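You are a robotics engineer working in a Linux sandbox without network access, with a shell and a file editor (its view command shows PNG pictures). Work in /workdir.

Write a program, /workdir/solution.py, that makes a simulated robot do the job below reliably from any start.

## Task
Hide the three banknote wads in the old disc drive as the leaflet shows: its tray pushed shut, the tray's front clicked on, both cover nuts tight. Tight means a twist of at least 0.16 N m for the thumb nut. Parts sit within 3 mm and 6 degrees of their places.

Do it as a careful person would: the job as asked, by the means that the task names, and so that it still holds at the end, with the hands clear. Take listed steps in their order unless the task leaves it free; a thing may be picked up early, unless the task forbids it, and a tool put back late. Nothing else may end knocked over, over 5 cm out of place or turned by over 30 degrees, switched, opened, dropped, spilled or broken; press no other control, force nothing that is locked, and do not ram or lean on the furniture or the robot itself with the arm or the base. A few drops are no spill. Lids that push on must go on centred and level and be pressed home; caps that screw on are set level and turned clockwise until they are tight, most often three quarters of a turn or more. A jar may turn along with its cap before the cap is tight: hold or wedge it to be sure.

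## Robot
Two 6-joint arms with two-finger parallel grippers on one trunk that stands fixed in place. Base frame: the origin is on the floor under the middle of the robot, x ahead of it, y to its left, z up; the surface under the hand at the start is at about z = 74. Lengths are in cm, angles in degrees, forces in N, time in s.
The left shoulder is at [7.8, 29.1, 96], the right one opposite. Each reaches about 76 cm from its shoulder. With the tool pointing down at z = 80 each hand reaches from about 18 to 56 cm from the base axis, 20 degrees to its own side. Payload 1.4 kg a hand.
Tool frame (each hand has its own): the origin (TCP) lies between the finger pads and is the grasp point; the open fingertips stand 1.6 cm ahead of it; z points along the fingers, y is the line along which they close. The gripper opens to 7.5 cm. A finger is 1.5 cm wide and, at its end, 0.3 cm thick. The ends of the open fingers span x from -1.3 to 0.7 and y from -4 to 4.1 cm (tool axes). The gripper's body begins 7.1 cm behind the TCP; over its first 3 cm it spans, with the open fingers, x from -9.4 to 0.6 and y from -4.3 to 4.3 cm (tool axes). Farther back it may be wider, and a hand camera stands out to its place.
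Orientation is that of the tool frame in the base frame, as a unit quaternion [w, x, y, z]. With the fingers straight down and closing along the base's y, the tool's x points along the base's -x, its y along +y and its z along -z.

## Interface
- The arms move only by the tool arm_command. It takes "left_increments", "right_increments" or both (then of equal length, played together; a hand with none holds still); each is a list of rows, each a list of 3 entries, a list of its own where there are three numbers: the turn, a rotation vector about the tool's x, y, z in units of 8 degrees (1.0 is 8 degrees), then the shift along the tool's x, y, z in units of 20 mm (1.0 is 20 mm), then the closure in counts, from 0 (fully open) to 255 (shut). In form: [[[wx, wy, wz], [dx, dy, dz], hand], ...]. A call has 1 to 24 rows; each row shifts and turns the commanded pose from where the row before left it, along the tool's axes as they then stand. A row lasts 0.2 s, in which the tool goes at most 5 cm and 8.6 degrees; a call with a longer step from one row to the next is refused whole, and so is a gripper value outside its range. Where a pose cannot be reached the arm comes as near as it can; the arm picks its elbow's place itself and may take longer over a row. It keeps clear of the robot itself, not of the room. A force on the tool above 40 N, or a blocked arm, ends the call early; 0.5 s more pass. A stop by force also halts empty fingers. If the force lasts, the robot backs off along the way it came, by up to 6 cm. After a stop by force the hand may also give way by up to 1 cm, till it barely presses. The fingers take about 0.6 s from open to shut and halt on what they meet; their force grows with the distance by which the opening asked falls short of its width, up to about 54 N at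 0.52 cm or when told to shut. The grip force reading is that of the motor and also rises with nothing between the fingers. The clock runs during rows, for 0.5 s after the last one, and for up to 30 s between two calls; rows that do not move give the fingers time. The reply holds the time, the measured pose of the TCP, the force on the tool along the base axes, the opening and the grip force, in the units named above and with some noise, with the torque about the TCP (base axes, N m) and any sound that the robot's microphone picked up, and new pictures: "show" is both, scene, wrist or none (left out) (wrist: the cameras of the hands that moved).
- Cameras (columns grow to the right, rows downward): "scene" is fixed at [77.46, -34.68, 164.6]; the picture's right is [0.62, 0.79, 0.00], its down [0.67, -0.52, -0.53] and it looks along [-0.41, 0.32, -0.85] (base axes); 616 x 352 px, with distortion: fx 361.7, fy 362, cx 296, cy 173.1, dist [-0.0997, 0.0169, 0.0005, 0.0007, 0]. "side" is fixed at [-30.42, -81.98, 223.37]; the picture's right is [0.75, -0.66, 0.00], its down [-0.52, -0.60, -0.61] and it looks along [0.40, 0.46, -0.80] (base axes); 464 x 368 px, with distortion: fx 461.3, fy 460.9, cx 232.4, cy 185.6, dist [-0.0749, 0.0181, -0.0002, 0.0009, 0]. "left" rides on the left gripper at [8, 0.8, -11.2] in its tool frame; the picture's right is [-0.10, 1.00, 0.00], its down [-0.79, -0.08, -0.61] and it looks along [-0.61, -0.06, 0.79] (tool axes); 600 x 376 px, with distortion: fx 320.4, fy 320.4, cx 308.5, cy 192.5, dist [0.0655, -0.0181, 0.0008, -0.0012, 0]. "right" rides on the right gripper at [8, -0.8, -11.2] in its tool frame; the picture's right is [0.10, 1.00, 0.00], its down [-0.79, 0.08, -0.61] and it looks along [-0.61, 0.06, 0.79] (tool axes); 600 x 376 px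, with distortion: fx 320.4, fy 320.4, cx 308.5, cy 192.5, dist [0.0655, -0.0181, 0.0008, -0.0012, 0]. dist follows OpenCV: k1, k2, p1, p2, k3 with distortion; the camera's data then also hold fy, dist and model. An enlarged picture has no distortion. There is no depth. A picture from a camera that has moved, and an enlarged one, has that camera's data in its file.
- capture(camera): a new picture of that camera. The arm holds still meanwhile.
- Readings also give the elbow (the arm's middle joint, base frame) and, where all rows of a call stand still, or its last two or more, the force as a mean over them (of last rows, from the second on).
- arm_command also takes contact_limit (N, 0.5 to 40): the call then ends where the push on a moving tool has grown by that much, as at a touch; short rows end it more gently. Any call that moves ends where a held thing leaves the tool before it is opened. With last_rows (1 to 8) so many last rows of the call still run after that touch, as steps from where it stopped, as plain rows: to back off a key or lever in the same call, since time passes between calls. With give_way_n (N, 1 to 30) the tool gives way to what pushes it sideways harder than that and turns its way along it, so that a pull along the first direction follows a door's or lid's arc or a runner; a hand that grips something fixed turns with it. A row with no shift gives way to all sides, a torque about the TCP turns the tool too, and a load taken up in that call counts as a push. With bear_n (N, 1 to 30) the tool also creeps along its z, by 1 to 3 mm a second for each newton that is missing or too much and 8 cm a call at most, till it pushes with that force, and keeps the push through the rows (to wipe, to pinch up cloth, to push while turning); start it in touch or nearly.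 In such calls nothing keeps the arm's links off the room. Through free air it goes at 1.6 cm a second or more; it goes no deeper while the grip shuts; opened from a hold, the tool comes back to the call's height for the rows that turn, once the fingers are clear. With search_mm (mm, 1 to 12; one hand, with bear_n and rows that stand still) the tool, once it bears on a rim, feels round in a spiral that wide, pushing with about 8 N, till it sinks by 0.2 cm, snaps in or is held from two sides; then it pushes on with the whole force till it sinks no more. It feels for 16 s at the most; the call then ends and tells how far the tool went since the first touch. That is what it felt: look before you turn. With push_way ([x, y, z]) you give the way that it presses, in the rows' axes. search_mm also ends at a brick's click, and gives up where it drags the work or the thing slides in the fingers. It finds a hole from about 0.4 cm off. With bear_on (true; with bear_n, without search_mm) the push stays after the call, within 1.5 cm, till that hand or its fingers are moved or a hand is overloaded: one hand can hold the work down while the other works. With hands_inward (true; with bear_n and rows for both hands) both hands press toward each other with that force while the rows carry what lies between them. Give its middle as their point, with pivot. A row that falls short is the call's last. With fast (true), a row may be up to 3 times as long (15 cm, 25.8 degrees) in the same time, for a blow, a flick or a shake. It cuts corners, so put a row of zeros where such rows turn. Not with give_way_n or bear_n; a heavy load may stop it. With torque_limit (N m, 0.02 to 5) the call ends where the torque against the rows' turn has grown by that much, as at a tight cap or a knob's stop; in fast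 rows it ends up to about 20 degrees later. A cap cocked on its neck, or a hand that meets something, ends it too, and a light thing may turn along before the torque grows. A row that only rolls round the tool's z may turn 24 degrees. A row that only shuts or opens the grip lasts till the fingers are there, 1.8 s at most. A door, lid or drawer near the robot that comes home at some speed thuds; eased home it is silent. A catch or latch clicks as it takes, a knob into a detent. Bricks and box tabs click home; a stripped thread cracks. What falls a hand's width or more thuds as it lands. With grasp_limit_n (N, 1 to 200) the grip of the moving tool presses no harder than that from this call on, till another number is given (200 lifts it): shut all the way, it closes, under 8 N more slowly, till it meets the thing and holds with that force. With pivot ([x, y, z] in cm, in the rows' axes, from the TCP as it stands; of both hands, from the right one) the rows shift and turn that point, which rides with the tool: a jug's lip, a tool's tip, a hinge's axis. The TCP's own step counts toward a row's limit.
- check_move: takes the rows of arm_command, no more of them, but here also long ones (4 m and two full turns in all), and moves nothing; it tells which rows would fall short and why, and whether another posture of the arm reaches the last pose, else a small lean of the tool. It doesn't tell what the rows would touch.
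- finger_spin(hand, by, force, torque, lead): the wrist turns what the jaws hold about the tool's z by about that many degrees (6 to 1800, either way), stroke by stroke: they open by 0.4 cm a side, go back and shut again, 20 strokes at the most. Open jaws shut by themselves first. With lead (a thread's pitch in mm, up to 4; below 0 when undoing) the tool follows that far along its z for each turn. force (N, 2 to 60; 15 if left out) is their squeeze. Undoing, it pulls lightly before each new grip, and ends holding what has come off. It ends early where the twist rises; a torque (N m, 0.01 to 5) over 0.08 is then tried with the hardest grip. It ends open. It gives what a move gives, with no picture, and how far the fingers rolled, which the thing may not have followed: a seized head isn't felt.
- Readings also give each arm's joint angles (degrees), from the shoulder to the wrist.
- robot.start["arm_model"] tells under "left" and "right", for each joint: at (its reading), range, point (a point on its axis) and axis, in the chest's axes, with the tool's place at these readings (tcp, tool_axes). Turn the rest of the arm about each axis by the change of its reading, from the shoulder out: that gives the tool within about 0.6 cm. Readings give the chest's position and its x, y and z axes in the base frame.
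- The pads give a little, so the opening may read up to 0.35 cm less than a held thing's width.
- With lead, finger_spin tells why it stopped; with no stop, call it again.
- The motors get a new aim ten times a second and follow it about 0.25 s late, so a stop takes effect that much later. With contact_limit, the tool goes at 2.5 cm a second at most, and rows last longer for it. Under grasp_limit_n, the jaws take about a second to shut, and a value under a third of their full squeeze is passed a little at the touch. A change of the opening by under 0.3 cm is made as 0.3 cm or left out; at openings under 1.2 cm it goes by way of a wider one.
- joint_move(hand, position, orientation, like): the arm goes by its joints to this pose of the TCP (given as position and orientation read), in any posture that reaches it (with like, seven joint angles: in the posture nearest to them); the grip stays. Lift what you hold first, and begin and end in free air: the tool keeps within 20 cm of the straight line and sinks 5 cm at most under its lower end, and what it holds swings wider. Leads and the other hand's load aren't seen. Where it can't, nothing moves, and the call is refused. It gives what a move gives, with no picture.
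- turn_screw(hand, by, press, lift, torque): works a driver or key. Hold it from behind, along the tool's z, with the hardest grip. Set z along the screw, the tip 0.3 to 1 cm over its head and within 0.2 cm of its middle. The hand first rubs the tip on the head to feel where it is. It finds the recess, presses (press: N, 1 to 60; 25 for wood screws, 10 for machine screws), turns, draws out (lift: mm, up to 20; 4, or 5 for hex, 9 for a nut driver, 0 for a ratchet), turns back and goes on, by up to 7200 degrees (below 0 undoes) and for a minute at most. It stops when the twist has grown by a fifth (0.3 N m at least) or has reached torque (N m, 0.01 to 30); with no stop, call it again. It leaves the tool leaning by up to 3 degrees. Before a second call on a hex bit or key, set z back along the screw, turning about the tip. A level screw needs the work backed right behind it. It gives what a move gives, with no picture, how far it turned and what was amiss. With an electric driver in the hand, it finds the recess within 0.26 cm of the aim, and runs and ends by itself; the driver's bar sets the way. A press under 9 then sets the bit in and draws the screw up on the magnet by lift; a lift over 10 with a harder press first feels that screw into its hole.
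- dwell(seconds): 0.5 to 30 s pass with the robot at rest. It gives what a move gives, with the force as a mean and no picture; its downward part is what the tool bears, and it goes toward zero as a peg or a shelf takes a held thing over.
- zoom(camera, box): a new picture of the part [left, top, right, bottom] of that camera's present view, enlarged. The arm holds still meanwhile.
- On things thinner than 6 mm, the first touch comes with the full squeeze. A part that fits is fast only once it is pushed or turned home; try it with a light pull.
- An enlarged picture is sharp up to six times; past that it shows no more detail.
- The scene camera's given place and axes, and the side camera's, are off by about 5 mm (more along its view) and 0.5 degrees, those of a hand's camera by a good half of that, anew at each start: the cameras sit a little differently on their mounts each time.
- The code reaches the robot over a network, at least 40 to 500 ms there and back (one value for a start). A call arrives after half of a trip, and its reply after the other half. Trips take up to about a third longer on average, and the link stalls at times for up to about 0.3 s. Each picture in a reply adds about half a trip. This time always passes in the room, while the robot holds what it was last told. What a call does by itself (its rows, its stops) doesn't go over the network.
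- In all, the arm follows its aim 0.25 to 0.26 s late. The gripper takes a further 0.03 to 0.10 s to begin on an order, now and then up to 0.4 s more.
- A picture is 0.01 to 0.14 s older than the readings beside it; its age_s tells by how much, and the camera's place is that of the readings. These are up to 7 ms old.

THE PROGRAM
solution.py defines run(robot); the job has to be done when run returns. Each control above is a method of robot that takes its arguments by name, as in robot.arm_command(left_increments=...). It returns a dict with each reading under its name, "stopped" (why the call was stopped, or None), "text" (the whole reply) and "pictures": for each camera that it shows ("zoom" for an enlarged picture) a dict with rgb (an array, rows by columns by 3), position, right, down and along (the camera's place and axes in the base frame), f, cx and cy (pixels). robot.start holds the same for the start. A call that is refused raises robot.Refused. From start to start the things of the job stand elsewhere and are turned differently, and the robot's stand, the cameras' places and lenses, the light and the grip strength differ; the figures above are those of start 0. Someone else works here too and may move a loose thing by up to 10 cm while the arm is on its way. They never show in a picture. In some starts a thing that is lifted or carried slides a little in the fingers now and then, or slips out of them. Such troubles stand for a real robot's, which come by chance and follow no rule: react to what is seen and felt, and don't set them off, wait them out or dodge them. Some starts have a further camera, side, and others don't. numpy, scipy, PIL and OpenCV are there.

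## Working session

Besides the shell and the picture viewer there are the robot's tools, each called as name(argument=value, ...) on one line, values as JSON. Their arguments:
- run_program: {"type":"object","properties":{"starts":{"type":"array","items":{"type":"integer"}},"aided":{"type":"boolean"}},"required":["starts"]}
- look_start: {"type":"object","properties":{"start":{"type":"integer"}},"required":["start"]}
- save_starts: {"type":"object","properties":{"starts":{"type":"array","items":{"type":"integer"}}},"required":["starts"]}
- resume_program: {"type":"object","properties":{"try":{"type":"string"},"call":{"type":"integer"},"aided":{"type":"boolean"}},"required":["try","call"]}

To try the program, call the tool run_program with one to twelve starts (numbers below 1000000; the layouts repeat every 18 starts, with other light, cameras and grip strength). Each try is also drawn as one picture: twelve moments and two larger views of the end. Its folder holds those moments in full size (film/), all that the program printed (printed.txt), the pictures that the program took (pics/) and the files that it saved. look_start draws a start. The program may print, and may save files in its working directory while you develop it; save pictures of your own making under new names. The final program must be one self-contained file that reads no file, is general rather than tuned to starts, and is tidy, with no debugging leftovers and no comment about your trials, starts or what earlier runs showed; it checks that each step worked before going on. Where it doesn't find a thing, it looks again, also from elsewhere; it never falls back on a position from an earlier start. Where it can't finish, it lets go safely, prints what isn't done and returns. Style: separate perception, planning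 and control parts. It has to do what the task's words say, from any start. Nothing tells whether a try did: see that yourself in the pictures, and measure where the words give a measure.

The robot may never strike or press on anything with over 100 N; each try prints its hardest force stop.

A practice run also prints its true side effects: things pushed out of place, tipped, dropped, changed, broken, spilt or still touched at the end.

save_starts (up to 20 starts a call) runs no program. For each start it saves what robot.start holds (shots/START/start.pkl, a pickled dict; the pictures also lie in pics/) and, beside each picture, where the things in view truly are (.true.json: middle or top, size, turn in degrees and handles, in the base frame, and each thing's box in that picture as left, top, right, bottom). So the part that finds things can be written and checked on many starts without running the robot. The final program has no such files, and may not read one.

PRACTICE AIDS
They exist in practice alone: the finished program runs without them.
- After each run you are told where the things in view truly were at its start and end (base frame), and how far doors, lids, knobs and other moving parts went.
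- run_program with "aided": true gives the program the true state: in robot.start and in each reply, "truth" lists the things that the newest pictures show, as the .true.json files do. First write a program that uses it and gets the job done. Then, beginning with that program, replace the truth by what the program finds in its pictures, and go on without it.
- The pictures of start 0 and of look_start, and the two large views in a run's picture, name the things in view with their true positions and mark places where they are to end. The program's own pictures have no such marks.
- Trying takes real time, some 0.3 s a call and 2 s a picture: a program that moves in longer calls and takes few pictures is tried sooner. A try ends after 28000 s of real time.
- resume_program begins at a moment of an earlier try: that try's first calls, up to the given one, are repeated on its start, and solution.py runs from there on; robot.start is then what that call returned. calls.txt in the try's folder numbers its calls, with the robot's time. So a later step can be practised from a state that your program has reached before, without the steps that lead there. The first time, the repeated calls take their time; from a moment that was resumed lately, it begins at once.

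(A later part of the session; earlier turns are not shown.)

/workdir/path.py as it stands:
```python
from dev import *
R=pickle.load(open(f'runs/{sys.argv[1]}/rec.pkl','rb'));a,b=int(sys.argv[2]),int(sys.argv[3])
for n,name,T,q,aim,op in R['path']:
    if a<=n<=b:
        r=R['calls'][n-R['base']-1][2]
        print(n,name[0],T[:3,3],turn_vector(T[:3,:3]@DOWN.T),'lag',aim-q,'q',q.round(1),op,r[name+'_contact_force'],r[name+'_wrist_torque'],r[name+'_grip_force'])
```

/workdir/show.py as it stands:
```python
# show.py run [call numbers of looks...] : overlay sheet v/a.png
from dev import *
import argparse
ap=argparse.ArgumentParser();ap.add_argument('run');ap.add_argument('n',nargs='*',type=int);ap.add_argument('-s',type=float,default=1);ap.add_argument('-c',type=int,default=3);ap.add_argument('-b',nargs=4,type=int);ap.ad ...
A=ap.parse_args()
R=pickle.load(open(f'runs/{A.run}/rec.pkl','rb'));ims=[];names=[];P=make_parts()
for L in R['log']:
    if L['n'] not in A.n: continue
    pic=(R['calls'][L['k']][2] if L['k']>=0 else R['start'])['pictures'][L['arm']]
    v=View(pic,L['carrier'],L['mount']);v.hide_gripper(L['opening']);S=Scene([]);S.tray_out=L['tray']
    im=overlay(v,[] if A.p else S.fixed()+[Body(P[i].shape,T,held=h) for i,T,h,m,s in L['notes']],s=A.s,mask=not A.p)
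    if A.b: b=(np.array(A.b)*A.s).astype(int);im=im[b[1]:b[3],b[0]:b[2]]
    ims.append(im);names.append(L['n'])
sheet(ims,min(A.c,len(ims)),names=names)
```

run_program(starts=[0,12])

```text
start 0: the program ran to its end; ended at 298 s after 191 calls; force stops 1, the hardest at 92 N; side effects: none; picture: runs/017_start0/film.png
truly, at the start (base frame, cm): green banknote wad middle [30.6, 33.5, 75.3], turned -90.0 degrees; green banknote wad middle [30.6, 24.5, 75.3], turned -90.0 degrees; dummy circuit card middle [47.3, -30.5, 76.1], turned -90.0 degrees; slim banknote wad middle [32.3, -30.0, 75.8], turned -90.0 degrees; drive cover middle [45.3, 28.1, 76.1], turned -90.0 degrees; tray front middle [28.8, 4.8, 75.4], turned 13.0 degrees; thumb nut middle [29.3, -10.5, 75.5], turned -90.0 degrees; thumb nut middle [30.8, -17.9, 75.5], turned 38.0 degrees; old drive tray middle [43.3, -12.8, 78.0], slid to 12.5 (shut 0.0, open 12.5); blue parts board middle [39.8, 0.0, 74.8], turned -90.0 degrees; old disc drive middle [43.3, 3.0, 77.3], turned -90.0 degrees; disc drive leaflet middle [70.6, 3.1, 87.3], turned -91.0 degrees
truly, at the end (base frame, cm): green banknote wad middle [30.6, 33.5, 75.3], turned -90.0 degrees; green banknote wad middle [30.6, 24.5, 75.3], turned -90.0 degrees; dummy circuit card middle [47.3, -30.5, 76.1], turned -90.0 degrees; slim banknote wad middle [32.3, -30.0, 75.8], turned -90.0 degrees; drive cover middle [45.3, 28.1, 76.1], turned -90.0 degrees; tray front middle [45.1, -10.3, 75.4], turned -91.0 degrees; thumb nut middle [29.3, -10.5, 75.5], turned -90.0 degrees; thumb nut middle [30.8, -17.9, 75.5], turned 38.0 degrees; old drive tray middle [43.3, -6.4, 78.0], slid to 6.22 (shut 0.0, open 12.5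); old disc drive middle [43.6, 3.2, 77.8], turned -92.0 degrees; blue parts board middle [39.8, 0.0, 74.8], turned -90.0 degrees
truly, parts that move: old drive tray slides from 0 (shut) to 125 (open) mm: 125 at the start, -0 to 125 on the way, 62.2 at the end
t
 167    fetch tray front
 167      stand_up tray front
 167        roll tray front -> (<right p0 h45 w1.525> [1.00 -15.00 0.95 y-100.0 t26.0]) (0) 
 167        pick tray front <right p0 h45 w1.525>
 169          look right FAILED 0.25 [0. 0. 0. 0. 0. 0.] 
Starting over: the drive is not seen where it should be
 169  regroup 
 171    look right FAILED 0.26 [0. 0. 0. 0. 0. 0.] 
 171    get_bearings 
 174      look left 0.56 [-0.    0.01 -0.01 -0.02 -0.01  0.01] wad:0.85/60 wad:0.84/61 card:0.17/2 front:0.15/24[1.14 -14.40 0.61 y-100.4 t90.0] cover:0.97/96
 175      look right 0.51 [-0.04 -0.03 -0.02 -0.1   0.1   0.05] card:0.68/97 wad:0.88/69 front:0.10/32[1.14 -14.40 0.61 y-100.4 t90.0] cover:0.05/1 nut:0.76/28 nut:0.79/26
===== 6 tray front clicked on call 175 cpu 88
 175  click_on tray front
 175    fetch tray front
 175      stand_up tray front
 175        roll tray front -> (<right p0 h45 w1.525> [1.00 -15.00 0.95 y-100.0 t26.0]) (0) 
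 175        pick tray front <right p0 h45 w1.525>
 177          look right FAILED 0.24 [0. 0. 0. 0. 0. 0.] 
Starting over: the drive is not seen where it should be
 177  regroup 
 179    look right FAILED 0.28 [0. 0. 0. 0. 0. 0.] 
 179    get_bearings 
 182      look left 0.55 [ 0.    0.01 -0.   -0.01 -0.    0.01] wad:0.85/60 wad:0.84/61 card:0.22/2 front:0.15/24[1.14 -14.40 0.61 y-100.4 t90.0] cover:0.97/96
 183      look right 0.51 [-0.02 -0.04 -0.02 -0.11  0.04 -0.03] card:0.68/96 wad:0.89/68 front:0.11/29[1.14 -14.40 0.61 y-100.4 t90.0] cover:0.06/2 nut:0.76/27 nut:0.77/26
===== 6 tray front clicked on call 183 cpu 95
 183  click_on tray front
 183    fetch tray front
 183      stand_up tray front
 183        roll tray front -> (<right p0 h45 w1.525> [1.00 -15.00 0.95 y-100.0 t26.0]) (0) 
 183        pick tray front <right p0 h45 w1.525>
 185          look right FAILED 0.24 [0. 0. 0. 0. 0. 0.] 
Starting over: the drive is not seen where it should be
 185  regroup 
 187    look right FAILED 0.29 [0. 0. 0. 0. 0. 0.] 
 187    get_bearings 
 190      look left 0.56 [-0.    0.01 -0.   -0.01  0.    0.01] wad:0.84/60 wad:0.84/61 card:0.15/2 front:0.18/24[1.14 -14.40 0.61 y-100.4 t90.0] cover:0.97/96
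 191      look right 0.51 [-0.   -0.05 -0.01 -0.11  0.01 -0.08] card:0.68/95 wad:0.89/68 front:0.11/28[1.14 -14.40 0.61 y-100.4 t90.0] cover:0.15/2 nut:0.76/27 nut:0.78/25
Stopped: it went wrong again and again. Not done: tray front clicked on; cover on; first nut tight; second nut tight
 191  clear_hands 
===== end 191 cpu 102

start 12: the program ran to its end; ended at 1061 s after 658 calls; force stops 0; side effects: none; picture: runs/017_start12/film.png
truly, at the start (base frame, cm): green banknote wad middle [28.7, 23.5, 75.3], turned 134.0 degrees; green banknote wad middle [30.6, 14.5, 75.3], turned -90.0 degrees; dummy circuit card middle [47.3, -40.5, 76.1], turned -90.0 degrees; slim banknote wad middle [32.3, -40.0, 75.8], turned -90.0 degrees; drive cover middle [45.3, 18.1, 76.1], turned -90.0 degrees; tray front middle [29.2, -7.0, 75.6], turned 180.0 degrees; thumb nut middle [29.3, -20.5, 75.5], turned -90.0 degrees; thumb nut middle [29.3, -26.5, 75.5], turned -90.0 degrees; old drive tray middle [43.3, -22.8, 78.0], slid to 12.5 (shut 0.0, open 12.5); blue parts board middle [39.8, -10.0, 74.8], turned -90.0 degrees; old disc drive middle [43.3, -7.0, 77.3], turned -90.0 degrees; disc drive leaflet middle [70.6, -10.9, 87.3], turned -86.0 degrees
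truly, at the end (base frame, cm): green banknote wad middle [28.7, 23.5, 75.3], turned 135.0 degrees; green banknote wad middle [30.6, 14.5, 75.3], turned -90.0 degrees; dummy circuit card middle [47.3, -40.5, 76.1], turned -90.0 degrees; slim banknote wad middle [32.3, -40.0, 75.8], turned -90.0 degrees; drive cover middle [43.2, -6.7, 79.1], turned -90.0 degrees; tray front middle [43.3, -17.6, 78.3], turned -90.0 degrees; thumb nut middle [50.4, 10.3, 75.5], turned 33.0 degrees; thumb nut middle [33.1, -2.7, 75.5], turned -152.0 degrees; old drive tray middle [43.3, -10.2, 78.0], slid to 0.0 (shut 0.0, open 12.5); blue parts board middle [39.7, -9.9, 74.8], turned -90.0 degrees; old disc drive middle [43.3, -6.9, 77.3], turned -90.0 degrees
truly, parts that move: old drive tray slides from 0 (shut) to 125 (open) mm: 125 at the start, -0 to 125 on the way, 0 at the end
0.0 [-0.2   0.42  0.77 -0.59 -0.33 -0.51]
 590    turn_about left [5.2 8.7 4.4] 150
 593    look left 0.71 [-0.01  0.   -0.01  0.    0.03 -0.  ] cover:0.70/25
 596    settle [4.98 8.52 7.56 y40.0 t165.0] 0.10 1 3 -> False (3) [-0.05  0.09  0.1  -0.87 -1.01 -0.13]
 597    shut 15 -> None (1) (0.0, 9.6)
 597    turn_about left [5.2 8.7 4.4] -150 0.10
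TWIST 0.05 [-5.9, 3.4, -1.1] 0.0 9.9 [-0.26  0.21  0.9  -0.62 -0.43 -0.6 ]
 601    turn_about left [5.2 8.7 4.4] 150
 604    look left 0.74 [-0.03  0.02 -0.01  0.02  0.06 -0.01] cover:0.78/25
 607    settle [4.98 8.52 7.56 y40.0 t165.0] 0.10 1 3 -> False (3) [ 0.06  0.01  0.34 -1.   -1.16  0.01]
 608    shut 15 -> None (1) (0.0, 9.4)
 608    turn_about left [5.2 8.7 4.4] -150 0.10
TWIST 0.03 [-2.8, 2.0, 0.3] 0.0 9.1 [-0.23 -0.01  1.35 -0.69 -0.49 -0.7 ]
 612    turn_about left [5.2 8.7 4.4] 150
 615    look left 0.73 [-0.04 -0.02 -0.04  0.01  0.08 -0.  ] cover:0.71/22
 618    settle [4.98 8.52 7.56 y40.0 t165.0] 0.10 1 3 -> False (3) [-0.08  0.02 -0.12 -0.31 -0.55 -0.25]
 619    shut 15 -> None (1) (0.0, 9.8)
 619    turn_about left [5.2 8.7 4.4] -150 0.10
TWIST 0.03 [-1.9, 1.2, -0.5] 0.0 10.1 [-0.21  0.18  1.05 -0.49 -0.34 -0.48]
 623    turn_about left [5.2 8.7 4.4] 150
 626    look left 0.83 [-0.01 -0.02 -0.01 -0.01  0.02 -0.03] cover:0.88/41
 627    settle [4.98 8.52 7.56 y40.0 t165.0] 0.10 1 3 -> True (1) [-0.01 -0.03  0.15 -0.61 -0.37  0.18]
 628    shut 15 -> None (1) (0.0, 9.0)
 628    turn_about left [5.2 8.7 4.4] -150 0.10
TWIST 0.02 [-4.4, 2.7, 0.1] 0.0 9.6 [-0.09  0.32  0.84 -0.52 -0.3  -0.58]
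 632    turn_about left [5.2 8.7 4.4] 150
 635    look left 0.74 [ 0.05  0.03  0.04  0.01 -0.09  0.02] cover:0.79/22
 638    settle [4.98 8.52 7.56 y40.0 t165.0] 0.10 1 3 -> False (3) [-0.05  0.09 -0.26  0.07  0.26  0.13]
 639    shut 15 -> None (1) (0.0, 8.4)
 639    turn_about left [5.2 8.7 4.4] -150 0.10
TWIST 0.01 [-5.4, 3.8, -0.5] 0.0 7.9 [-0.04  0.05  0.91 -0.48 -0.31 -0.56]
 643    turn_about left [5.2 8.7 4.4] 150
 646    look left 0.83 [ 0.06  0.01  0.06 -0.03 -0.12  0.05] cover:0.88/42
 648    settle [4.98 8.52 7.56 y40.0 t165.0] 0.10 1 3 -> True (2) [-0.02 -0.08 -0.03 -0.06 -0.35 -0.04]
 649    shut 15 -> None (1) (0.0, 8.2)
 649    turn_about left [5.2 8.7 4.4] -150 0.10
TWIST 0.02 [-0.8, 1.1, -0.2] 0.0 8.5 [ 0.03  0.32  0.71 -0.19 -0.34 -0.47]
 653    turn_about left [5.2 8.7 4.4] 150
 657    look left 0.86 [-0.19 -0.08 -0.14 -0.04  0.4  -0.09] cover:0.85/36
 657  clear_hands 
===== end 658 cpu 67
```

```bash
cd /workdir && awk '/===== 4/{f=1} f' runs/017_start0/printed.txt | cut -c1-220 | head -110
```

```text
===== 4 tray pushed shut call 4 cpu 50
   4  shut_tray 
   7    look right 0.80 [ 0.14  0.01  0.11  0.17 -0.24 -0.06] card:0.70/197
  10    look right 0.82 [ 0.14 -0.2  -0.03  0.01 -0.14 -0.23] card:0.79/174
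  45    push [0.00 -10.90 3.63 y-0.0 t180.0] (0 1 0) 12 -> -0.03 (35) [ 0.16 -0.03 -0.17 -0.05 -0.32  0.13]
  50    look right 0.74 [-0.01 -0.06 -0.13 -0.14  0.01  0.05] card:0.58/92
  50    find_tray View Scene -> (-0.01 0.76) (0) 
===== 6 tray front clicked on call 50 cpu 51
  50  click_on tray front
  50    fetch tray front
  50      stand_up tray front
  50        inspect tray front
  50          view_from .. [-27.96  -1.2   17.78]
  53            look left 0.81 [-0.    0.21 -0.24  0.51  0.04  0.12] wad:0.77/12 card:0.58/52 front:0.90/122 cover:0.93/40 nut:0.80/39 nut:0.81/38
  53          view_from  -> View (3) 
[ 6.51 12.52 55.31 34.42 27.33 14.59 -3.77 27.12] [0.53 0.55 0.9  0.74 0.74 0.59 0.42 0.79]
  53          view_from .. [-1.13  4.75 17.78]
  56            look left 0.85 [-0.03 -0.16  0.08  0.29 -0.4  -0.16] wad:0.86/23 front:0.83/118 nut:0.78/22 nut:0.85/30
  56          view_from  -> View (3) 
[  4.87  25.98 100.4   75.2   42.06  33.16  11.9   22.79] [0.44 0.61 0.83 0.79 0.58 0.65 0.64 0.41]
  56        roll tray front -> (<right p0 h45 w1.525> [1.00 -15.00 0.95 y-100.0 t26.0]) (0) 
  56        pick tray front <right p0 h45 w1.525>
  61          look right 0.81 [ 0.   -0.34 -0.12 -0.44  0.17  0.05] front:0.92/72[-14.56 1.71 0.61 y12.5 t90.0] cover:0.80/9
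  63          look right 0.77 [-0.01 -0.04 -0.02 -0.11 -0.02  0.15] front:0.85/69[-14.55 1.71 0.61 y12.4 t90.0]
  65          settle [-13.41 -3.47 4.13 y102.4 t180.0] 0.15 -> True (1) [ 0.09  0.02  0.12 -0.22  0.03  0.03]
  67          look right 0.77 [ 0.05 -0.05 -0.03 -0.05  0.02 -0.16] front:0.92/61[-14.55 1.69 0.61 y12.4 t90.0]
  69          settle [-13.41 -3.49 2.33 y102.4 t180.0] 0.09 2.00 -> True (2) [-0.03 -0.02 -0.04  0.01  0.    0.17]
  70          shut 25 -> None (1) (1.54, 21.0)
  72          look right 0.74 [-0.01  0.   -0.03 -0.04  0.    0.04] front*:0.94/53[-14.56 1.72 2.83 y12.3 t89.4]
  72        pick  -> True (16) 
  72        set_down tray front [1.00 -15.00 0.95 y-100.0 t26.0] [-0.43 -2.46  0.  ]
  75          look right 0.58 [ 0.13  0.02  0.09 -0.01 -0.13  0.17] front*:0.81/53[1.21 -15.22 2.86 y-100.4 t26.3] cover:0.22/1 nut:0.59/29
  83          lower [-4.51 -15.61 1.55 y-9.8 t116.1] 0 0.50 -> 0.09 (7) [-0.05 -0.01 -0.09 -0.14  0.22  0.09]
  83          release tray front [-0.43 -2.46  0.  ]
  86            look right 0.44 [-0.03  0.01  0.02  0.12  0.01  0.09] front:0.52/59[1.11 -14.89 1.29 y-99.9 t24.8] nut:0.47/52
  88            look right 0.40 [ 0.02  0.01  0.03 -0.06 -0.19  0.04] front:0.33/90[1.11 -14.90 1.25 y-100.0 t24.8] nut:0.55/44
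  89        inspect tray front
  89          view_from .. [ -1.26 -28.43  17.94]
  92            look right 0.67 [ 0.04 -0.07  0.06  0.08  0.06 -0.04] front:0.48/121[1.14 -14.60 0.80 y-100.3 t0.2] cover:0.21/1 nut:0.74/40
  92          view_from  -> View (3) 
[ 3.72 17.8  51.2  39.06  6.95 20.95 20.59 16.89] [0.48 0.67 0.88 0.77 0.51 0.68 0.71 0.59]
  92          view_from .. [ 3.47 -1.35 17.94]
  95            look left 0.61 [ 0.01  0.2  -0.01  0.28 -0.01 -0.04] card:0.45/55 wad:0.86/51 front:0.16/79[1.15 -14.59 0.80 y-100.3 t0.0] nut:0.79/33 nut:0.55/4
  95          view_from  -> View (3) 
[-1.9   8.39 82.59 63.79 15.55 15.24 12.22 20.25] [0.38 0.37 0.72 0.67 0.55 0.4  0.38 0.5 ]
  95        roll tray front -> (<right p0 h45 w1.525> [1.00 -19.00 0.95 y-80.0 t26.0]) (0) 
  95        pick tray front <right p0 h45 w1.525>
  98          look right 0.65 [ 0.04 -0.1  -0.01 -0.11 -0.05 -0.01] card:0.69/80 front:0.65/72[1.12 -14.32 0.60 y-100.3 t90.0]
 100          look right 0.63 [ 0.06  0.    0.04  0.04 -0.1   0.03] card:0.58/48 front:0.71/74[1.14 -14.32 0.60 y-100.3 t90.0]
 111          settle [-4.08 -13.37 4.12 y-10.3 t180.0] 0.15 -> False (10) [-0.38 -0.73 -0.84 -2.33  0.64  0.06]
 113          look right FAILED 0.39 [0. 0. 0. 0. 0. 0.] 
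Starting over: the drive is not seen where it should be
 113  regroup 
 115    look right 0.48 [ 0.01  0.16 -0.01  0.34  0.02  0.07] card:0.64/116 wad:0.87/16 front:0.67/71[1.12 -14.34 0.60 y-100.3 t90.0] nut:0.68/5
===== 6 tray front clicked on call 115 cpu 58
 115  click_on tray front
 115    fetch tray front
 115      stand_up tray front
 115        roll tray front -> (<right p0 h45 w1.525> [1.00 -19.00 0.95 y-80.0 t26.0]) (0) 
 115        pick tray front <right p0 h45 w1.525>
 118          look right 0.56 [ 0.08 -0.06  0.04 -0.08 -0.12 -0.02] card:0.69/66 wad:0.84/17 front:0.72/97[1.13 -14.30 0.61 y-100.3 t90.0] nut:0.77/19
 120          look right 0.67 [-0.02  0.01  0.06  0.06  0.05 -0.01] card:0.57/38 front:0.70/86[1.15 -14.31 0.61 y-100.3 t90.0] nut:0.68/23
 131          settle [-4.06 -13.36 4.13 y-10.3 t180.0] 0.15 -> False (10) [ 0.68 -0.51 -0.85 -2.08 -2.1   0.09]
 133          look right 0.40 [-0.02  0.1   0.02  0.13 -0.01  0.1 ] card:0.47/46 front:0.70/84[1.14 -14.40 0.61 y-100.4 t90.0] nut:0.67/18
 143          settle [-4.07 -13.45 2.34 y-10.4 t180.0] 0.09 2.00 -> False (10) [ 0.99 -0.33 -1.96 -2.15 -2.66  0.23]
 144            STOPPED stopped in row 1 (right hand): the force on the tool passed its limit at 92 N (the readings are from after the stop); the commanded pose is now the measured one
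Starting over: stopped in row 1 (right hand): the force on the tool passed its limit at 92 N (the readings are from after the stop); the commanded pose is now the measured one
 144  regroup 
 146    look right FAILED 0.40 [0. 0. 0. 0. 0. 0.] 
 146    get_bearings 
 149      look left 0.56 [-0.1  -0.1   0.01 -0.26 -0.25  0.21] wad:0.85/60 wad:0.84/61 card:0.16/2 front:0.16/24[1.14 -14.40 0.61 y-100.4 t90.0] cover:0.96/96
 150      look right 0.49 [-0.    0.15 -0.03 -0.04  0.05  0.2 ] card:0.64/69 wad:0.88/71 front:0.16/51[1.14 -14.40 0.61 y-100.4 t90.0] cover:0.21/2 nut:0.76/28 nut:0.76/27
===== 6 tray front clicked on call 150 cpu 66
 150  click_on tray front
 150    fetch tray front
 150      stand_up tray front
 150        roll tray front -> (<right p0 h45 w1.525> [1.00 -19.00 0.95 y-80.0 t26.0]) (0) 
 150        pick tray front <right p0 h45 w1.525>
 153          look right FAILED 0.24 [0. 0. 0. 0. 0. 0.] 
Starting over: the drive is not seen where it should be
 153  regroup 
 155    look right FAILED 0.26 [0. 0. 0. 0. 0. 0.] 
 155    get_bearings 
 158      look left 0.56 [-0.    0.01 -0.01 -0.05 -0.02  0.  ] wad:0.85/60 wad:0.84/61 card:0.21/2 front:0.14/24[1.14 -14.40 0.61 y-100.4 t90.0] cover:0.97/96
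 159      look right 0.51 [ 0.12  0.08 -0.03 -0.14  0.1   0.29] card:0.67/95 wad:0.88/71 front:0.11/33[1.14 -14.40 0.61 y-100.4 t90.0] cover:0.04/0 nut:0.76/27 nut:0.76/27
===== 6 tray front clicked on call 159 cpu 73
 159  click_on tray front
 159    fetch tray front
 159      stand_up tray front
 159        roll tray front -> (<right p0 h45 w1.525> [1.00 -19.00 0.95 y-80.0 t26.0]) (0) 
 159        pick tray front <right p0 h45 w1.525>
 161          look right FAILED 0.24 [0. 0. 0. 0. 0. 0.] 
Starting over: the drive is not seen where it should be
 161  regroup 
 163    look right FAILED 0.28 [0. 0. 0. 0. 0. 0.] 
 163    get_bearings 
 166      look left 0.56 [ 0.    0.02 -0.01 -0.03 -0.01  0.01] wad:0.84/60 wad:0.84/61 card:0.20/2 front:0.14/24[1.14 -14.40 0.61 y-100.4 t90.0] cover:0.97/96
 167      look right 0.51 [-0.06 -0.   -0.03 -0.09  0.14 -0.09] card:0.67/96 wad:0.89/69 front:0.11/32[1.14 -14.40 0.61 y-100.4 t90.0] cover:0.03/1 nut:0.76/27 nut:0.77/26
===== 6 tray front clicked on call 167 cpu 81
 167  click_on tray front
 167    fetch tray front
 167      stand_up tray front
 167        roll tray front -> (<right p0 h45 w1.525> [1.00 -15.00 0.95 y-100.0 t26.0]) (0) 
 167        pick tray front <right p0 h45 w1.525>
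 169          look right FAILED 0.25 [0. 0. 0. 0. 0. 0.] 
Starting over: the drive is not seen where it should be
 169  regroup 
 171    look right FAILED 0.26 [0. 0. 0. 0. 0. 0.] 
 171    get_bearings 
 174      look left 0.56 [-0.    0.01 -0.01 -0.02 -0.01  0.01] wad:0.85/60 wad:0.84/61 card:0.17/2 front:0.15/24[1.14 -14.40 0.61 y-100.4 t90.0] cover:0.97/96
```

View /workdir/runs/017_start0/film.png

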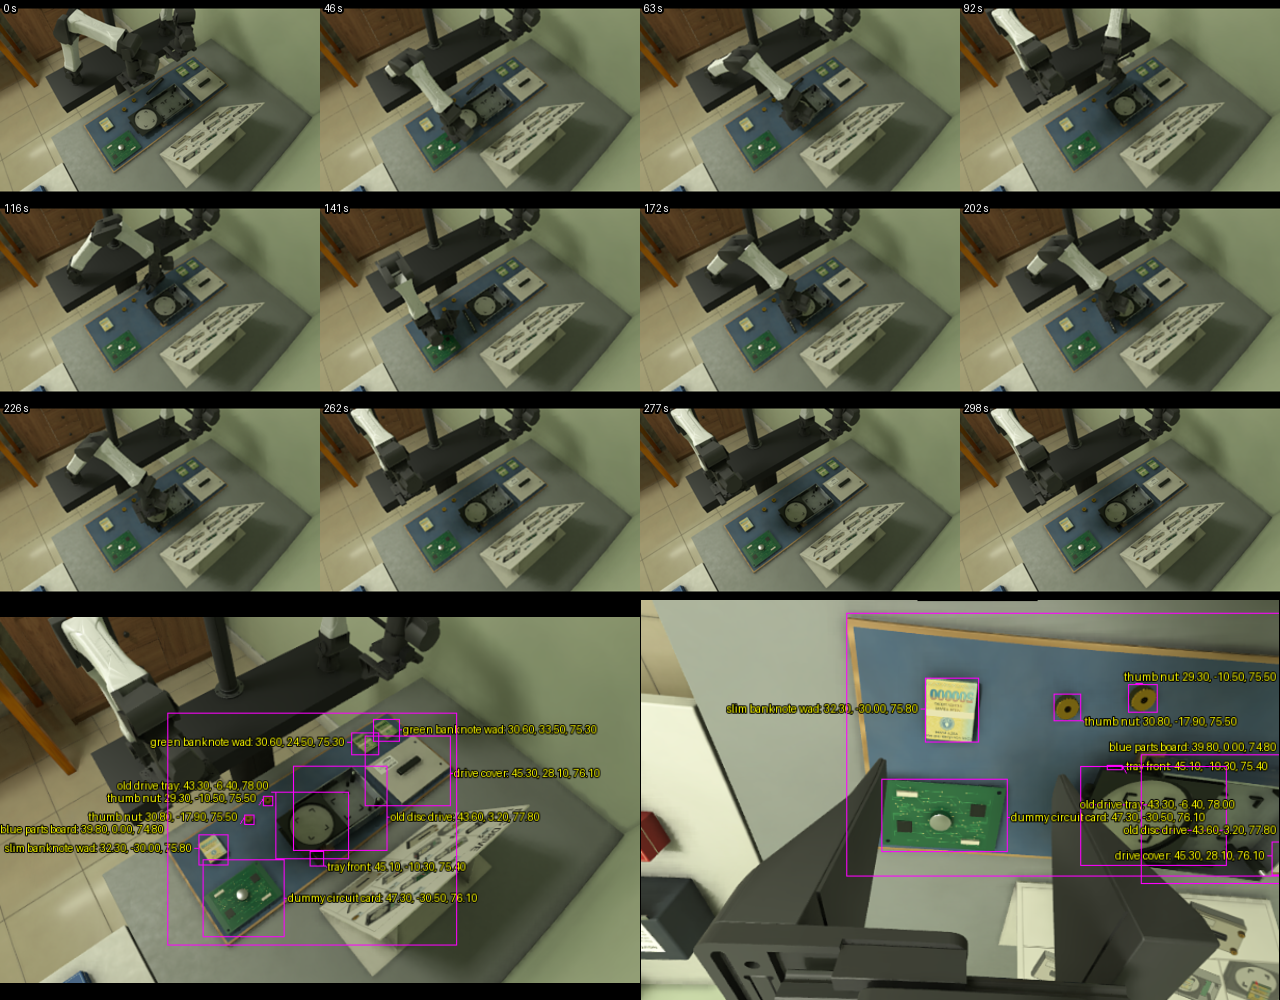

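```bash
cd /workdir && export OMP_NUM_THREADS=1 && python3 path.py 017_start0 74 90 | cut -c1-200; python3 show.py 017_start0 75 86 88 -s 2.2 -c 3 -p -b 180 20 440 260; awk '/===== 6/{f=1} f' runs/017_start12/printed.txt | cut -c1-200 | head -150
```

```text
74 r [ -4.42 -15.83   3.54] [63.41 -5.98 -9.6 ] lag [-0.04  0.57 -0.57 -0.12 -0.78  0.13] q [  3.3  43.6 123.7 -12.7  30.4  30. ] 1.54 [-2.9, 1.1, 1.6] [-0.05, -0.01, -0.05] 21.3
76 r [ -4.5  -15.69   2.14] [63.54 -5.6  -9.28] lag [ 0.36  0.59 -0.47 -0.76 -0.63  0.13] q [  3.7  46.7 123.3 -15.   30.2  29.9] 1.54 [-2.2, 0.0, 1.8] [-0.04, 0.06, -0.03] 21.3
77 r [ -4.45 -15.7    1.85] [63.56 -6.1  -9.07] lag [ 0.38  0.72 -0.57  0.14 -0.36 -0.41] q [  3.7  47.3 123.5 -16.2  30.3  29.9] 1.54 [-1.7, 0.6, 1.9] [-0.04, 0.04, -0.03] 21.1
78 r [ -4.5  -15.58   1.65] [63.54 -6.05 -8.88] lag [ 0.24  0.92 -0.62 -0.26 -0.56 -0.01] q [  3.9  47.7 123.4 -16.7  30.4  30. ] 1.54 [-1.5, 0.2, 1.2] [-0.01, 0.02, 0.0] 20.5
79 r [ -4.47 -15.63   1.63] [63.54 -6.13 -8.9 ] lag [ 0.04  0.97 -0.42 -0.34 -0.51  0.14] q [  3.7  47.7 123.4 -16.7  30.3  30. ] 1.54 [-0.7, 0.9, 1.0] [-0.02, 0.04, -0.08] 21.3
80 r [ -4.45 -15.61   1.63] [63.8  -6.06 -9.06] lag [ 0.14  0.85 -0.36  0.06 -0.52 -0.04] q [  3.7  47.9 123.4 -17.1  30.1  30.3] 1.54 [1.6, 0.2, -0.1] [-0.03, 0.02, -0.01] 21.1
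81 r [ -4.49 -15.54   1.64] [63.88 -6.07 -8.83] lag [ 0.12  0.95 -0.19  0.34 -0.31 -0.41] q [  3.8  47.9 123.4 -17.1  30.   30.2] 1.54 [0.3, 0.8, 1.1] [-0.03, 0.04, -0.04] 21.3
82 r [ -4.46 -15.63   1.64] [63.9  -6.16 -9.03] lag [ 0.03  0.93 -0.26  0.53  0.14 -0.43] q [  3.6  47.9 123.5 -17.3  30.1  30.3] 1.54 [-1.0, 0.0, 1.8] [-0.02, 0.03, -0.02] 20.9
83 r [ -4.46 -15.59   1.63] [63.89 -6.07 -8.97] lag [ 0.16  0.93 -0.13  0.26 -0.07 -0.39] q [  3.7  47.9 123.4 -17.1  30.   30.2] 1.54 [0.3, -0.4, 1.8] [-0.01, 0.04, 0.0] 20.7
84 r [ -4.43 -15.68   1.65] [63.87 -6.15 -9.11] lag [ 0.18 -0.09 -0.15  0.01 -0.15 -0.09] q [  3.6  47.8 123.4 -17.1  30.1  30.3] 1.54 [0.6, 1.1, -0.7] [0.0, 0.01, -0.04] 20.8
85 r [ -4.41 -15.53   1.96] [64.93 -6.05 -8.74] lag [ 0.16 -0.11 -0.06  0.45  0.89 -0.39] q [  3.6  47.9 123.3 -17.6  29.   30.6] 2.34 [0.5, 0.4, 0.3] [0.03, 0.01, 0.0] 0.0
87 r [ -4.74 -18.03   1.91] [65.25 -6.3  -8.67] lag [-0.12 -0.57 -0.65  0.85 -0.36 -0.63] q [ -0.7  47.7 122.4  -9.6  27.2  22.5] 2.34 [0.0, 0.2, -0.8] [-0.07, -0.03, -0.03] 0.0
89 r [ -4.88 -18.03   4.96] [65.24 -6.33 -8.62] lag [ 0.09 -0.84  0.15  0.34 -0.1  -0.07] q [ -0.7  41.3 123.7  -4.5  27.2  22.5] 2.34 [1.3, 0.0, -1.8] [0.01, -0.03, 0.01] 0.2
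90 r [  1.42 -18.1    8.99] [ 10.   -12.86  74.45] lag [ 0.28  0.61 -1.17  0.81  0.42 -0.54] q [ 21.5  34.5  91.   45.6  78.7 -51.5] 2.34 [-1.8, -1.0, -0.5] [0.01, -0.02, 0.0] 0.1
===== 6 tray front clicked on call 44 cpu 49
  44  click_on tray front
  44    fetch tray front
  44      stand_up tray front
  44        inspect tray front
  44          view_from .. [-27.94  -0.01  17.94]
  47            look left 0.82 [ 0.01  0.21 -0.37  0.83  0.12 -0.05] wad:0.92/93 front:0.93/123 cover:0.91/27 nut:0.67/17
  47          view_from  -> View (3) 
[58.12 13.95  3.84 16.49  6.26 28.68 26.31 35.45] [0.92 0.62 0.48 0.58 0.51 0.76 0.77 0.74]
  47          view_from .. [-0.46  0.02 17.94]
  51            look left 0.80 [-0.21  0.08 -0.06  0.79  0.14 -0.26] front:0.74/83 nut:0.82/38 nut:0.78/38
  51          view_from  -> View (4) 
[82.19 20.5  -6.24  3.21 24.98 27.73 21.09 50.08] [0.74 0.5  0.37 0.34 0.65 0.44 0.41 0.63]
  51      transfer tray front -> (<right p0 h-90 w1.2> [-9.00 -21.00 0.76 y-0.0 t0.0] False) (0) 
  51      pick tray front <right p0 h-90 w1.2>
  55        look right 0.75 [-0.31 -0.18 -0.1  -0.34  0.11  0.57] front:0.64/70[-14.17 -0.07 0.77 y180.0 t0.0] cover:0.74/7
  57        look right 0.72 [-0.14  0.12 -0.04 -0.13 -0.05  0.43] front:0.60/75[-14.19 -0.08 0.78 y180.0 t0.0]
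  59        settle [-14.19 -0.09 4.11 y90.0 t180.0] 0.15 -> True (1) [ 0.02  0.1   0.03  0.18 -0.04 -0.05]
  61        look right 0.70 [ 0.09 -0.1   0.01 -0.23 -0.14 -0.08] front:0.55/79[-14.19 -0.10 0.79 y180.0 t0.1]
  62        settle [-14.19 -0.10 2.32 y90.0 t179.9] 0.09 2.00 -> True (1) [-0.05  0.04 -0.04  0.3   0.04  0.17]
  63        shut 25 -> None (1) (1.12, 22.0)
  65        look right 0.75 [ 0.01 -0.01 -0.02 -0.09 -0.06  0.03] front*:0.64/50[-14.01 0.10 3.22 y179.6 t1.0]
  65      pick  -> True (14) 
  65      set_down tray front [-9.00 -21.00 0.76 y-0.0 t0.0]
  68        look right 0.51 [ 0.12 -0.08  0.06 -0.04 -0.1   0.31] card:0.48/76 wad:0.32/1 front*:0.74/50[-9.06 -21.06 2.72 y0.0 t0.4] nut:0.37/60
  76        lower [-8.99 -20.99 2.17 y-89.8 t179.5] 0 0.50 -> 0.07 (7) [-0.02  0.04 -0.07  0.1  -0.11 -0.13]
  76        release tray front (0 0 0)
  80      look right 0.63 [ 0.02  0.03  0.02  0.15 -0.1   0.03] card:0.61/81 wad:0.87/16 front:0.61/68[-8.89 -21.01 0.69 y0.5 t0.7] nut:0.40/57
  80      stand_up tray front
  80      transfer tray front -> (<right p0 h90 w1.2> [0.00 -10.66 3.44 y-90.0 t0.0] True) (0) 
  80      pick tray front <right p0 h90 w1.2>
  84        look right 0.72 [ 0.05 -0.04  0.05 -0.   -0.12 -0.06] card:0.70/7 front:0.82/47[-8.89 -20.97 0.74 y0.3 t0.4] nut:0.77/39 nut:0.78/28
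  86        look right 0.67 [ 0.04 -0.04  0.01 -0.01 -0.07 -0.06] card:0.52/19 front:0.65/76[-8.89 -20.96 0.76 y0.3 t0.2] nut:0.65/22 nut:0.76/23
  88        settle [-8.89 -20.96 4.09 y90.3 t179.8] 0.15 -> True (1) [-0.1   0.05 -0.19  0.23  0.43 -0.28]
  90        look right 0.70 [ 0.02  0.01  0.01  0.01 -0.05  0.08] card:0.50/22 front:0.64/79[-8.89 -20.95 0.77 y0.3 t0.1] nut:0.76/52
  93        settle [-8.88 -20.95 2.30 y90.3 t179.9] 0.09 2.00 -> True (3) [-0.04 -0.01 -0.03 -0.17 -0.08 -0.09]
  94        shut 25 -> None (1) (1.12, 22.5)
  96        look right 0.74 [-0.01  0.03 -0.01  0.03  0.04  0.06] card:0.66/14 front*:0.76/41[-8.59 -20.75 3.37 y0.3 t0.9] nut:0.79/48 nut:0.62/12
  96      pick  -> True (16) 
  96    fetch  -> [0.00 -10.66 3.44 y-90.0 t0.0] (52) 
  96    line_up tray front [0.00 -10.66 3.44 y-90.0 t0.0] [[ 0.   -0.4   2.6 ] [ 0.   -0.25  1.15] [ 0.    0.    1.1 ]]
  99      look right 0.77 [ 0.06 -0.    0.05  0.02 -0.2   0.06] card:0.51/73 front*:0.87/28[0.35 -11.11 6.99 y-90.5 t2.0]
 100      settle [-0.04 -11.12 7.65 y0.5 t177.6] 0.15 7.18 3 -> True (1) [ 0.01  0.05  0.07  0.19  0.24 -0.32]
 101      look right 0.79 [ 0.05  0.01  0.    0.04 -0.1  -0.15] card:0.50/69 front*:0.81/34[0.08 -11.10 5.90 y-89.7 t0.7]
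 102      settle [-0.07 -10.97 6.26 y0.4 t177.3] 0.15 7.18 3 -> True (1) [ 0.09  0.08  0.08 -0.14 -0.14  0.19]
 103      look right 0.79 [-0.06 -0.   -0.   -0.08  0.08  0.16] card:0.40/49 front*:0.79/34[-0.14 -10.99 4.49 y-90.0 t0.1]
 104      settle [-0.07 -10.72 6.23 y0.4 t177.2] 0.15 7.18 3 -> True (1) [ 0.08  0.03  0.05  0.01 -0.03  0.21]
 105      look right 0.80 [ 0.02 -0.01  0.   -0.   -0.06 -0.  ] card:0.37/40 front*:0.81/27[-0.06 -10.70 4.49 y-90.2 t0.0]
 106      settle [-0.07 -10.73 6.23 y0.4 t177.2] 0.06 7.18 -> True (1) [-0.   -0.02 -0.    0.09  0.19  0.1 ]
 107      look right 0.81 [ 0.02 -0.02  0.01  0.02 -0.06 -0.06] card:0.41/39 front*:0.81/27[0.03 -10.66 4.56 y-90.2 t0.2]
 131    lower [-0.07 -10.73 5.37 y0.4 t177.2] 3 -> 0.24 (24) [-0.12  0.   -0.24  0.    0.28  0.15]
 132    look right 0.80 [ 0.03  0.02 -0.01 -0.01 -0.05  0.07] card:0.38/33 front*:0.80/27[0.15 -10.64 3.93 y-90.1 t0.3]
 133    push [-0.06 -10.73 5.37 y0.4 t177.3] [-0. -0. -1.] 10 0.15 -> 0.03 (1) [-0.16 -0.   -0.03  0.05  0.52  0.08]
 133    release tray front
 137    look right 0.79 [-0.03  0.03 -0.03 -0.02  0.04  0.12] card:0.50/67 front:0.81/25[0.01 -10.69 3.66 y-90.2 t0.4] cover:0.18/1
 140    look right 0.80 [ 0.02 -0.03  0.01 -0.09 -0.05 -0.02] card:0.48/69 front:0.91/24[0.00 -10.69 3.66 y-90.1 t0.4]
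 142    settle [0.00 -10.66 6.73 y-0.0 t180.0] 0.10 1 -> True (2) [-0.09 -0.02  0.13 -0.08  0.24  0.14]
 160    push [0.00 -10.66 4.73 y-0.0 t180.0] [-0. -0. -1.] 26 0.20 -> 0.75 (18) [ 0.45  0.12 -0.75  0.59 -1.16 -0.11]
 164    look right 0.81 [ 0.01 -0.05 -0.   -0.08 -0.   -0.08] card:0.53/79 front:0.92/45[-0.04 -10.68 3.59 y-90.2 t0.2] cover:0.41/4
===== 7 cover on call 164 cpu 54
 164  seat cover
 164    fetch cover
 164      transfer cover -> (<left p20 h-90 w1.82> [0.00 0.12 3.00 y-0.0 t0.0] True) (0) 
 164      pick cover <left p20 h-90 w1.82>
 167        look left 0.80 [ 0.38 -0.23  0.39 -0.45 -0.05 -0.  ] wad:0.94/104 cover:0.92/77[1.98 25.19 -0.02 y0.2 t0.1]
 169        look left 0.78 [ 0.13  0.01  0.16 -0.07 -0.25  0.02] wad:0.92/94 cover:0.85/104[1.98 25.15 -0.05 y0.1 t0.1]
 171        settle [1.98 25.52 5.01 y-89.9 t160.1] 0.15 -> True (1) [-0.01 -0.08 -0.01 -0.    0.25 -0.14]
 173        look left 0.82 [ 0.04  0.02  0.02  0.02 -0.05  0.01] wad:0.92/83 cover:0.96/86[1.98 25.14 -0.05 y0.0 t0.1]
 176        settle [1.97 25.51 3.21 y-90.0 t160.1] 0.09 2.00 -> True (3) [ 0.04  0.02 -0.01 -0.02 -0.4   0.12]
 177        shut 40 -> None (1) (1.97, 37.5)
 179        look left 0.86 [ 0.04 -0.01 -0.02  0.   -0.08 -0.01] wad:0.95/95 cover*:0.94/55[1.77 25.21 1.91 y0.1 t0.7]
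 179      pick  -> True (15) 
 179    fetch  -> [0.00 0.12 3.00 y-0.0 t0.0] (15) 
 179    insert cover [0.00 0.12 3.00 y-0.0 t0.0] 0.17
 179      line_up cover [0.00 0.12 3.00 y-0.0 t0.0] [[0.  0.  3. ] [0.  0.  1.5]]
 181        look left 0.75 [-0.02 -0.    0.05 -0.05 -0.    0.  ] card:0.61/8 cover*:0.90/55[-0.33 0.19 6.61 y-0.4 t0.9] nut:0.85/12 nut:0.86/15
 184        settle [0.05 0.43 9.31 y-90.0 t159.8] 0.15 12.63 3 -> False (3) [ 0.28 -0.14  0.68 -0.98 -0.78  0.11]
 185        look left 0.73 [-0.01 -0.02  0.03 -0.03 -0.03 -0.06] card:0.39/6 cover*:0.94/58[-0.33 0.30 5.34 y-0.2 t1.2] nut:0.81/15 nut:0.86/22
 187        settle [0.05 0.42 7.81 y-90.0 t159.9] 0.15 12.63 3 -> True (2) [ 0.07 -0.08  0.01 -0.45 -0.36  0.01]
 188        look left 0.66 [-0.03 -0.01  0.02  0.01  0.04 -0.04] card:0.31/6 cover*:0.81/78[-0.12 0.22 4.51 y-0.0 t0.6] nut:0.78/17 nut:0.83/25
 198        settle [0.04 0.42 7.81 y-90.0 t159.9] 0.06 12.63 -> False (10) [ 0.13  0.04 -0.04 -0.21 -0.07  0.07]
 199        look left 0.73 [ 0.04 -0.01  0.04 -0.05 -0.08  0.05] card:0.41/6 cover*:0.94/55[-0.09 0.08 4.57 y-0.0 t0.2] nut:0.79/18 nut:0.79/25
 200        settle [0.04 0.42 7.81 y-90.0 t159.9] 0.06 12.63 -> True (1) [ 0.01  0.05  0.03  0.06  0.01 -0.03]
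 201        look left 0.73 [-0.01  0.02 -0.02  0.09  0.   -0.02] card:0.37/6 cover*:0.94/55[-0.02 0.09 4.45 y-0.0 t0.0] nut:0.76/18 nut:0.79/25
 217      lower [0.04 0.42 6.21 y-90.0 t159.9] 12.63 -> -0.02 (16) [-0.   -0.01  0.02 -0.26 -0.29 -0.05]
 217    insert  -> True (38) 
 217    release cover
 221    look left 0.84 [-0.03 -0.09  0.05  0.06 -0.06 -0.23] card:0.61/22 front:0.77/28 cover:0.96/81[0.11 0.17 2.93 y-0.1 t0.2] nut:0.83/21 nut:0.79/25
===== 8 first nut tight call 221 cpu 56
 221  screw_on thumb nut
 221    fetch thumb nut
 221      transfer thumb nut -> (<right p0 h90 w2.3> [-5.20 8.70 4.40 y60.0 t0.0] True) (0) 
 221      pick thumb nut <right p0 h90 w2.3>
 224        look right 0.70 [ 0.04 -0.    0.   -0.02 -0.1  -0.  ] front:0.59/51 nut:0.81/46[-14.03 -19.66 0.04 y-0.0 t0.0] nut:0.79/37
 226        look right 0.73 [ 0.03 -0.03 -0.01 -0.08 -0.08 -0.09] nut:0.76/53[-14.04 -19.64 0.04 y-0.0 t0.0] nut:0.77/41
 228        settle [-14.04 -19.64 3.82 y90.0 t180.0] 0.15 -> True (1) [-0.05 -0.02 -0.02  0.22  0.18  0.06]
 230        look right 0.69 [-0.01  0.04  0.01  0.06  0.02  0.04] nut:0.75/57[-14.04 -19.68 0.04 y-0.0 t0.0] nut:0.74/42
 232        settle [-14.04 -19.68 2.02 y90.0 t180.0] 0.09 2.00 -> True (2) [ 0.05 -0.02  0.05  0.05 -0.06 -0.05]
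 233        shut 20 -> None (1) (2.24, 16.2)
 235        look right 0.61 [-0.01 -0.06 -0.02 -0.15  0.02 -0.08] front:0.60/48 nut*:0.65/40[-13.88 -19.49 2.82 y-0.1 t0.4] nut:0.74/40
 235      pick  -> True (14) 
 235    fetch  -> [-5.20 8.70 4.40 y60.0 t0.0] (14) 
 235    line_up thumb nut [-5.20 8.70 4.40 y60.0 t0.0] [[0.  0.  2.2] [0.  0.  1. ]]
 237      look right 0.85 [-0.13 -0.03 -0.09 -0.43  0.18  0.25] wad:0.92/38 wad:0.83/29 cover:0.87/46 nut*:0.59/41[-5.57 8.94 6.84 y60.3 t10.8]
 239      settle [-5.18 8.72 9.12 y150.0 t169.3] 0.15 1.15 3 -> True (2) [ 0.02  0.01  0.11  0.27 -0.18 -0.08]
 240      look right 0.82 [-0.    0.01  0.01 -0.03 -0.    0.12] wad:0.91/27 cover:0.83/48 nut*:0.56/41[-5.22 8.69 6.50 y60.2 t0.4]
 242      settle [-5.18 8.72 7.92 y150.0 t169.4] 0.15 1.15 3 -> True (2) [-0.    0.   -0.02  0.2  -0.06 -0.05]
 243      look right 0.81 [-0.08  0.03 -0.    0.04  0.11  0.01] wad:0.88/23 cover:0.85/43 nut*:0.58/41[-5.28 8.72 5.40 y60.1 t0.3]
 253      settle [-5.18 8.72 7.93 y150.0 t169.4] 0.06 1.15 -> False (10) [ 0.02 -0.11  0.   -0.14 -0.04 -0.12]
 254      look right 0.80 [ 0.03 -0.06 -0.02 -0.08 -0.   -0.1 ] wad:0.84/21 cover:0.85/44 nut*:0.59/41[-5.19 8.75 5.38 y60.0 t0.1]
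 276    lower [-5.18 8.72 6.84 y150.0 t169.3] 0 -> 0.62 (22) [-0.08  0.02 -0.62 -0.02  0.19  0.2 ]
 277    look right 0.80 [-0.    0.04  0.01  0.04 -0.02  0.06] wad:0.86/17 cover:0.84/46 nut*:0.60/41[-5.12 8.72 4.93 y59.9 t0.2]
 277    turn_about right [-5.2  8.7  4.4] -50 0.20
 279    look right 0.83 [-0.04  0.11 -0.06  0.13  0.04  0.09] cover:0.84/58 nut*:0.58/41[-4.87 8.88 4.81 y10.0 t0.6]
 279    release thumb nut
 283    look right 0.64 [-0.01  0.02 -0.03 -0.03  0.01  0.1 ] wad:0.45/12 cover:0.87/57 nut:0.03/51[-4.86 8.97 4.94 y9.9 t0.6]
 283    find (View) thumb nut Scene [-4.86  8.96] 12 5.50 -> False (0) ('[-4.86 8.96 4.94 y9.9 t0.7]', array([ 0.4 , -1.43], dtype=float32))
 283    stroke thumb nut -> (<left p0 h-0 w2.3> 60 150) (0) 
 287    look left 0.82 [ 0.02 -0.03  0.04  0.14 -0.05 -0.09] wad:0.95/93 wad:0.86/55 cover:0.80/73
 290    look left 0.76 [ 0.01 -0.07  0.05 -0.1  -0.04  0.01] wad:0.92/84 wad:0.79/30 cover:0.75/72
 293    settle [-5.20 8.70 6.92 y60.0 t180.0] 0.10 1 3 -> False (3) [-0.87  0.64 -0.74  1.57  2.   -0.24]
 294    shut 15 -> None (1) (0.51, 17.1)
 294    turn_about left [-5.2  8.7  4.4] -150 0.10
TWIST 0.07 [2.6, -3.8, 2.4] 0.51 17.7 [ 0.19 -0.39  1.14 -0.58  0.54 -0.72]
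 298    turn_about left [-5.2  8.7  4.4] 150
 301    look left 0.70 [ 0.02 -0.06 -0.01 -0.07 -0.05 -0.05] wad:0.93/94 wad:0.79/23 cover:0.67/64
 304    settle [-5.20 8.70 6.92 y60.0 t180.0] 0.10 1 3 -> False (3) [ 0.26 -0.23  0.26 -0.43 -0.51  0.14]
 305    shut 15 -> None (1) (0.0, 0.1)
 305    turn_about left [-5.2  8.7  4.4] -150 0.10
TWIST 0.05 [3.3, -2.6, 0.9] 0.0 0.1 [ 0.39 -0.94  0.49 -0.34 -0.04 -0.66]
 309    turn_about left [-5.2  8.7  4.4] 150
 312    look left 0.71 [-0.02  0.01 -0.02  0.05  0.05 -0.07] wad:0.93/94 wad:0.77/20 cover:0.71/71
 315    settle [-5.20 8.70 6.92 y60.0 t180.0] 0.10 1 3 -> False (3) [ 0.12 -0.01  0.06 -0.12  0.13 -0.02]
 316    shut 15 -> None (1) (0.0, 6.6)
 316    turn_about left [-5.2  8.7  4.4] -150 0.10
TWIST 0.01 [3.4, -3.6, -0.3] 0.0 6.0 [ 0.3  -1.17  0.66 -0.5  -0.04 -0.77]
 320    turn_about left [-5.2  8.7  4.4] 150
 323    look left 0.71 [ 0.01  0.02 -0.01  0.   -0.    0.04] wad:0.93/94 wad:0.78/24 cover:0.72/68
 325    settle [-5.20 8.70 6.92 y60.0 t180.0] 0.10 1 3 -> True (2) [-0.08 -0.05  0.04  0.1   0.05 -0.24]
 326    shut 15 -> None (1) (0.0, 8.8)
 326    turn_about left [-5.2  8.7  4.4] -150 0.10
TWIST 0.07 [-0.6, 2.2, -1.1] 0.0 8.8 [ 0.24 -1.01  0.28 -0.34  0.21 -0.35]
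 330    turn_about left [-5.2  8.7  4.4] 150
 333    look left 0.72 [ 0.03 -0.01  0.02 -0.02 -0.06 -0.01] wad:0.93/94 wad:0.79/26 cover:0.74/70
 336    settle [-5.20 8.70 6.92 y60.0 t180.0] 0.10 1 3 -> False (3) [-0.08  0.08 -0.07  0.29  0.21  0.07]
 337    shut 15 -> None (1) (0.0, 9.8)
 337    turn_about left [-5.2  8.7  4.4] -150 0.10
TWIST 0.05 [2.4, -2.5, -0.9] 0.0 9.7 [ 0.47 -0.94  0.48 -0.43  0.21 -0.49]
 341    turn_about left [-5.2  8.7  4.4] 150
 344    look left 0.72 [-0.07 -0.03 -0.02  0.01  0.07 -0.06] wad:0.92/94 wad:0.81/26 cover:0.69/69
```

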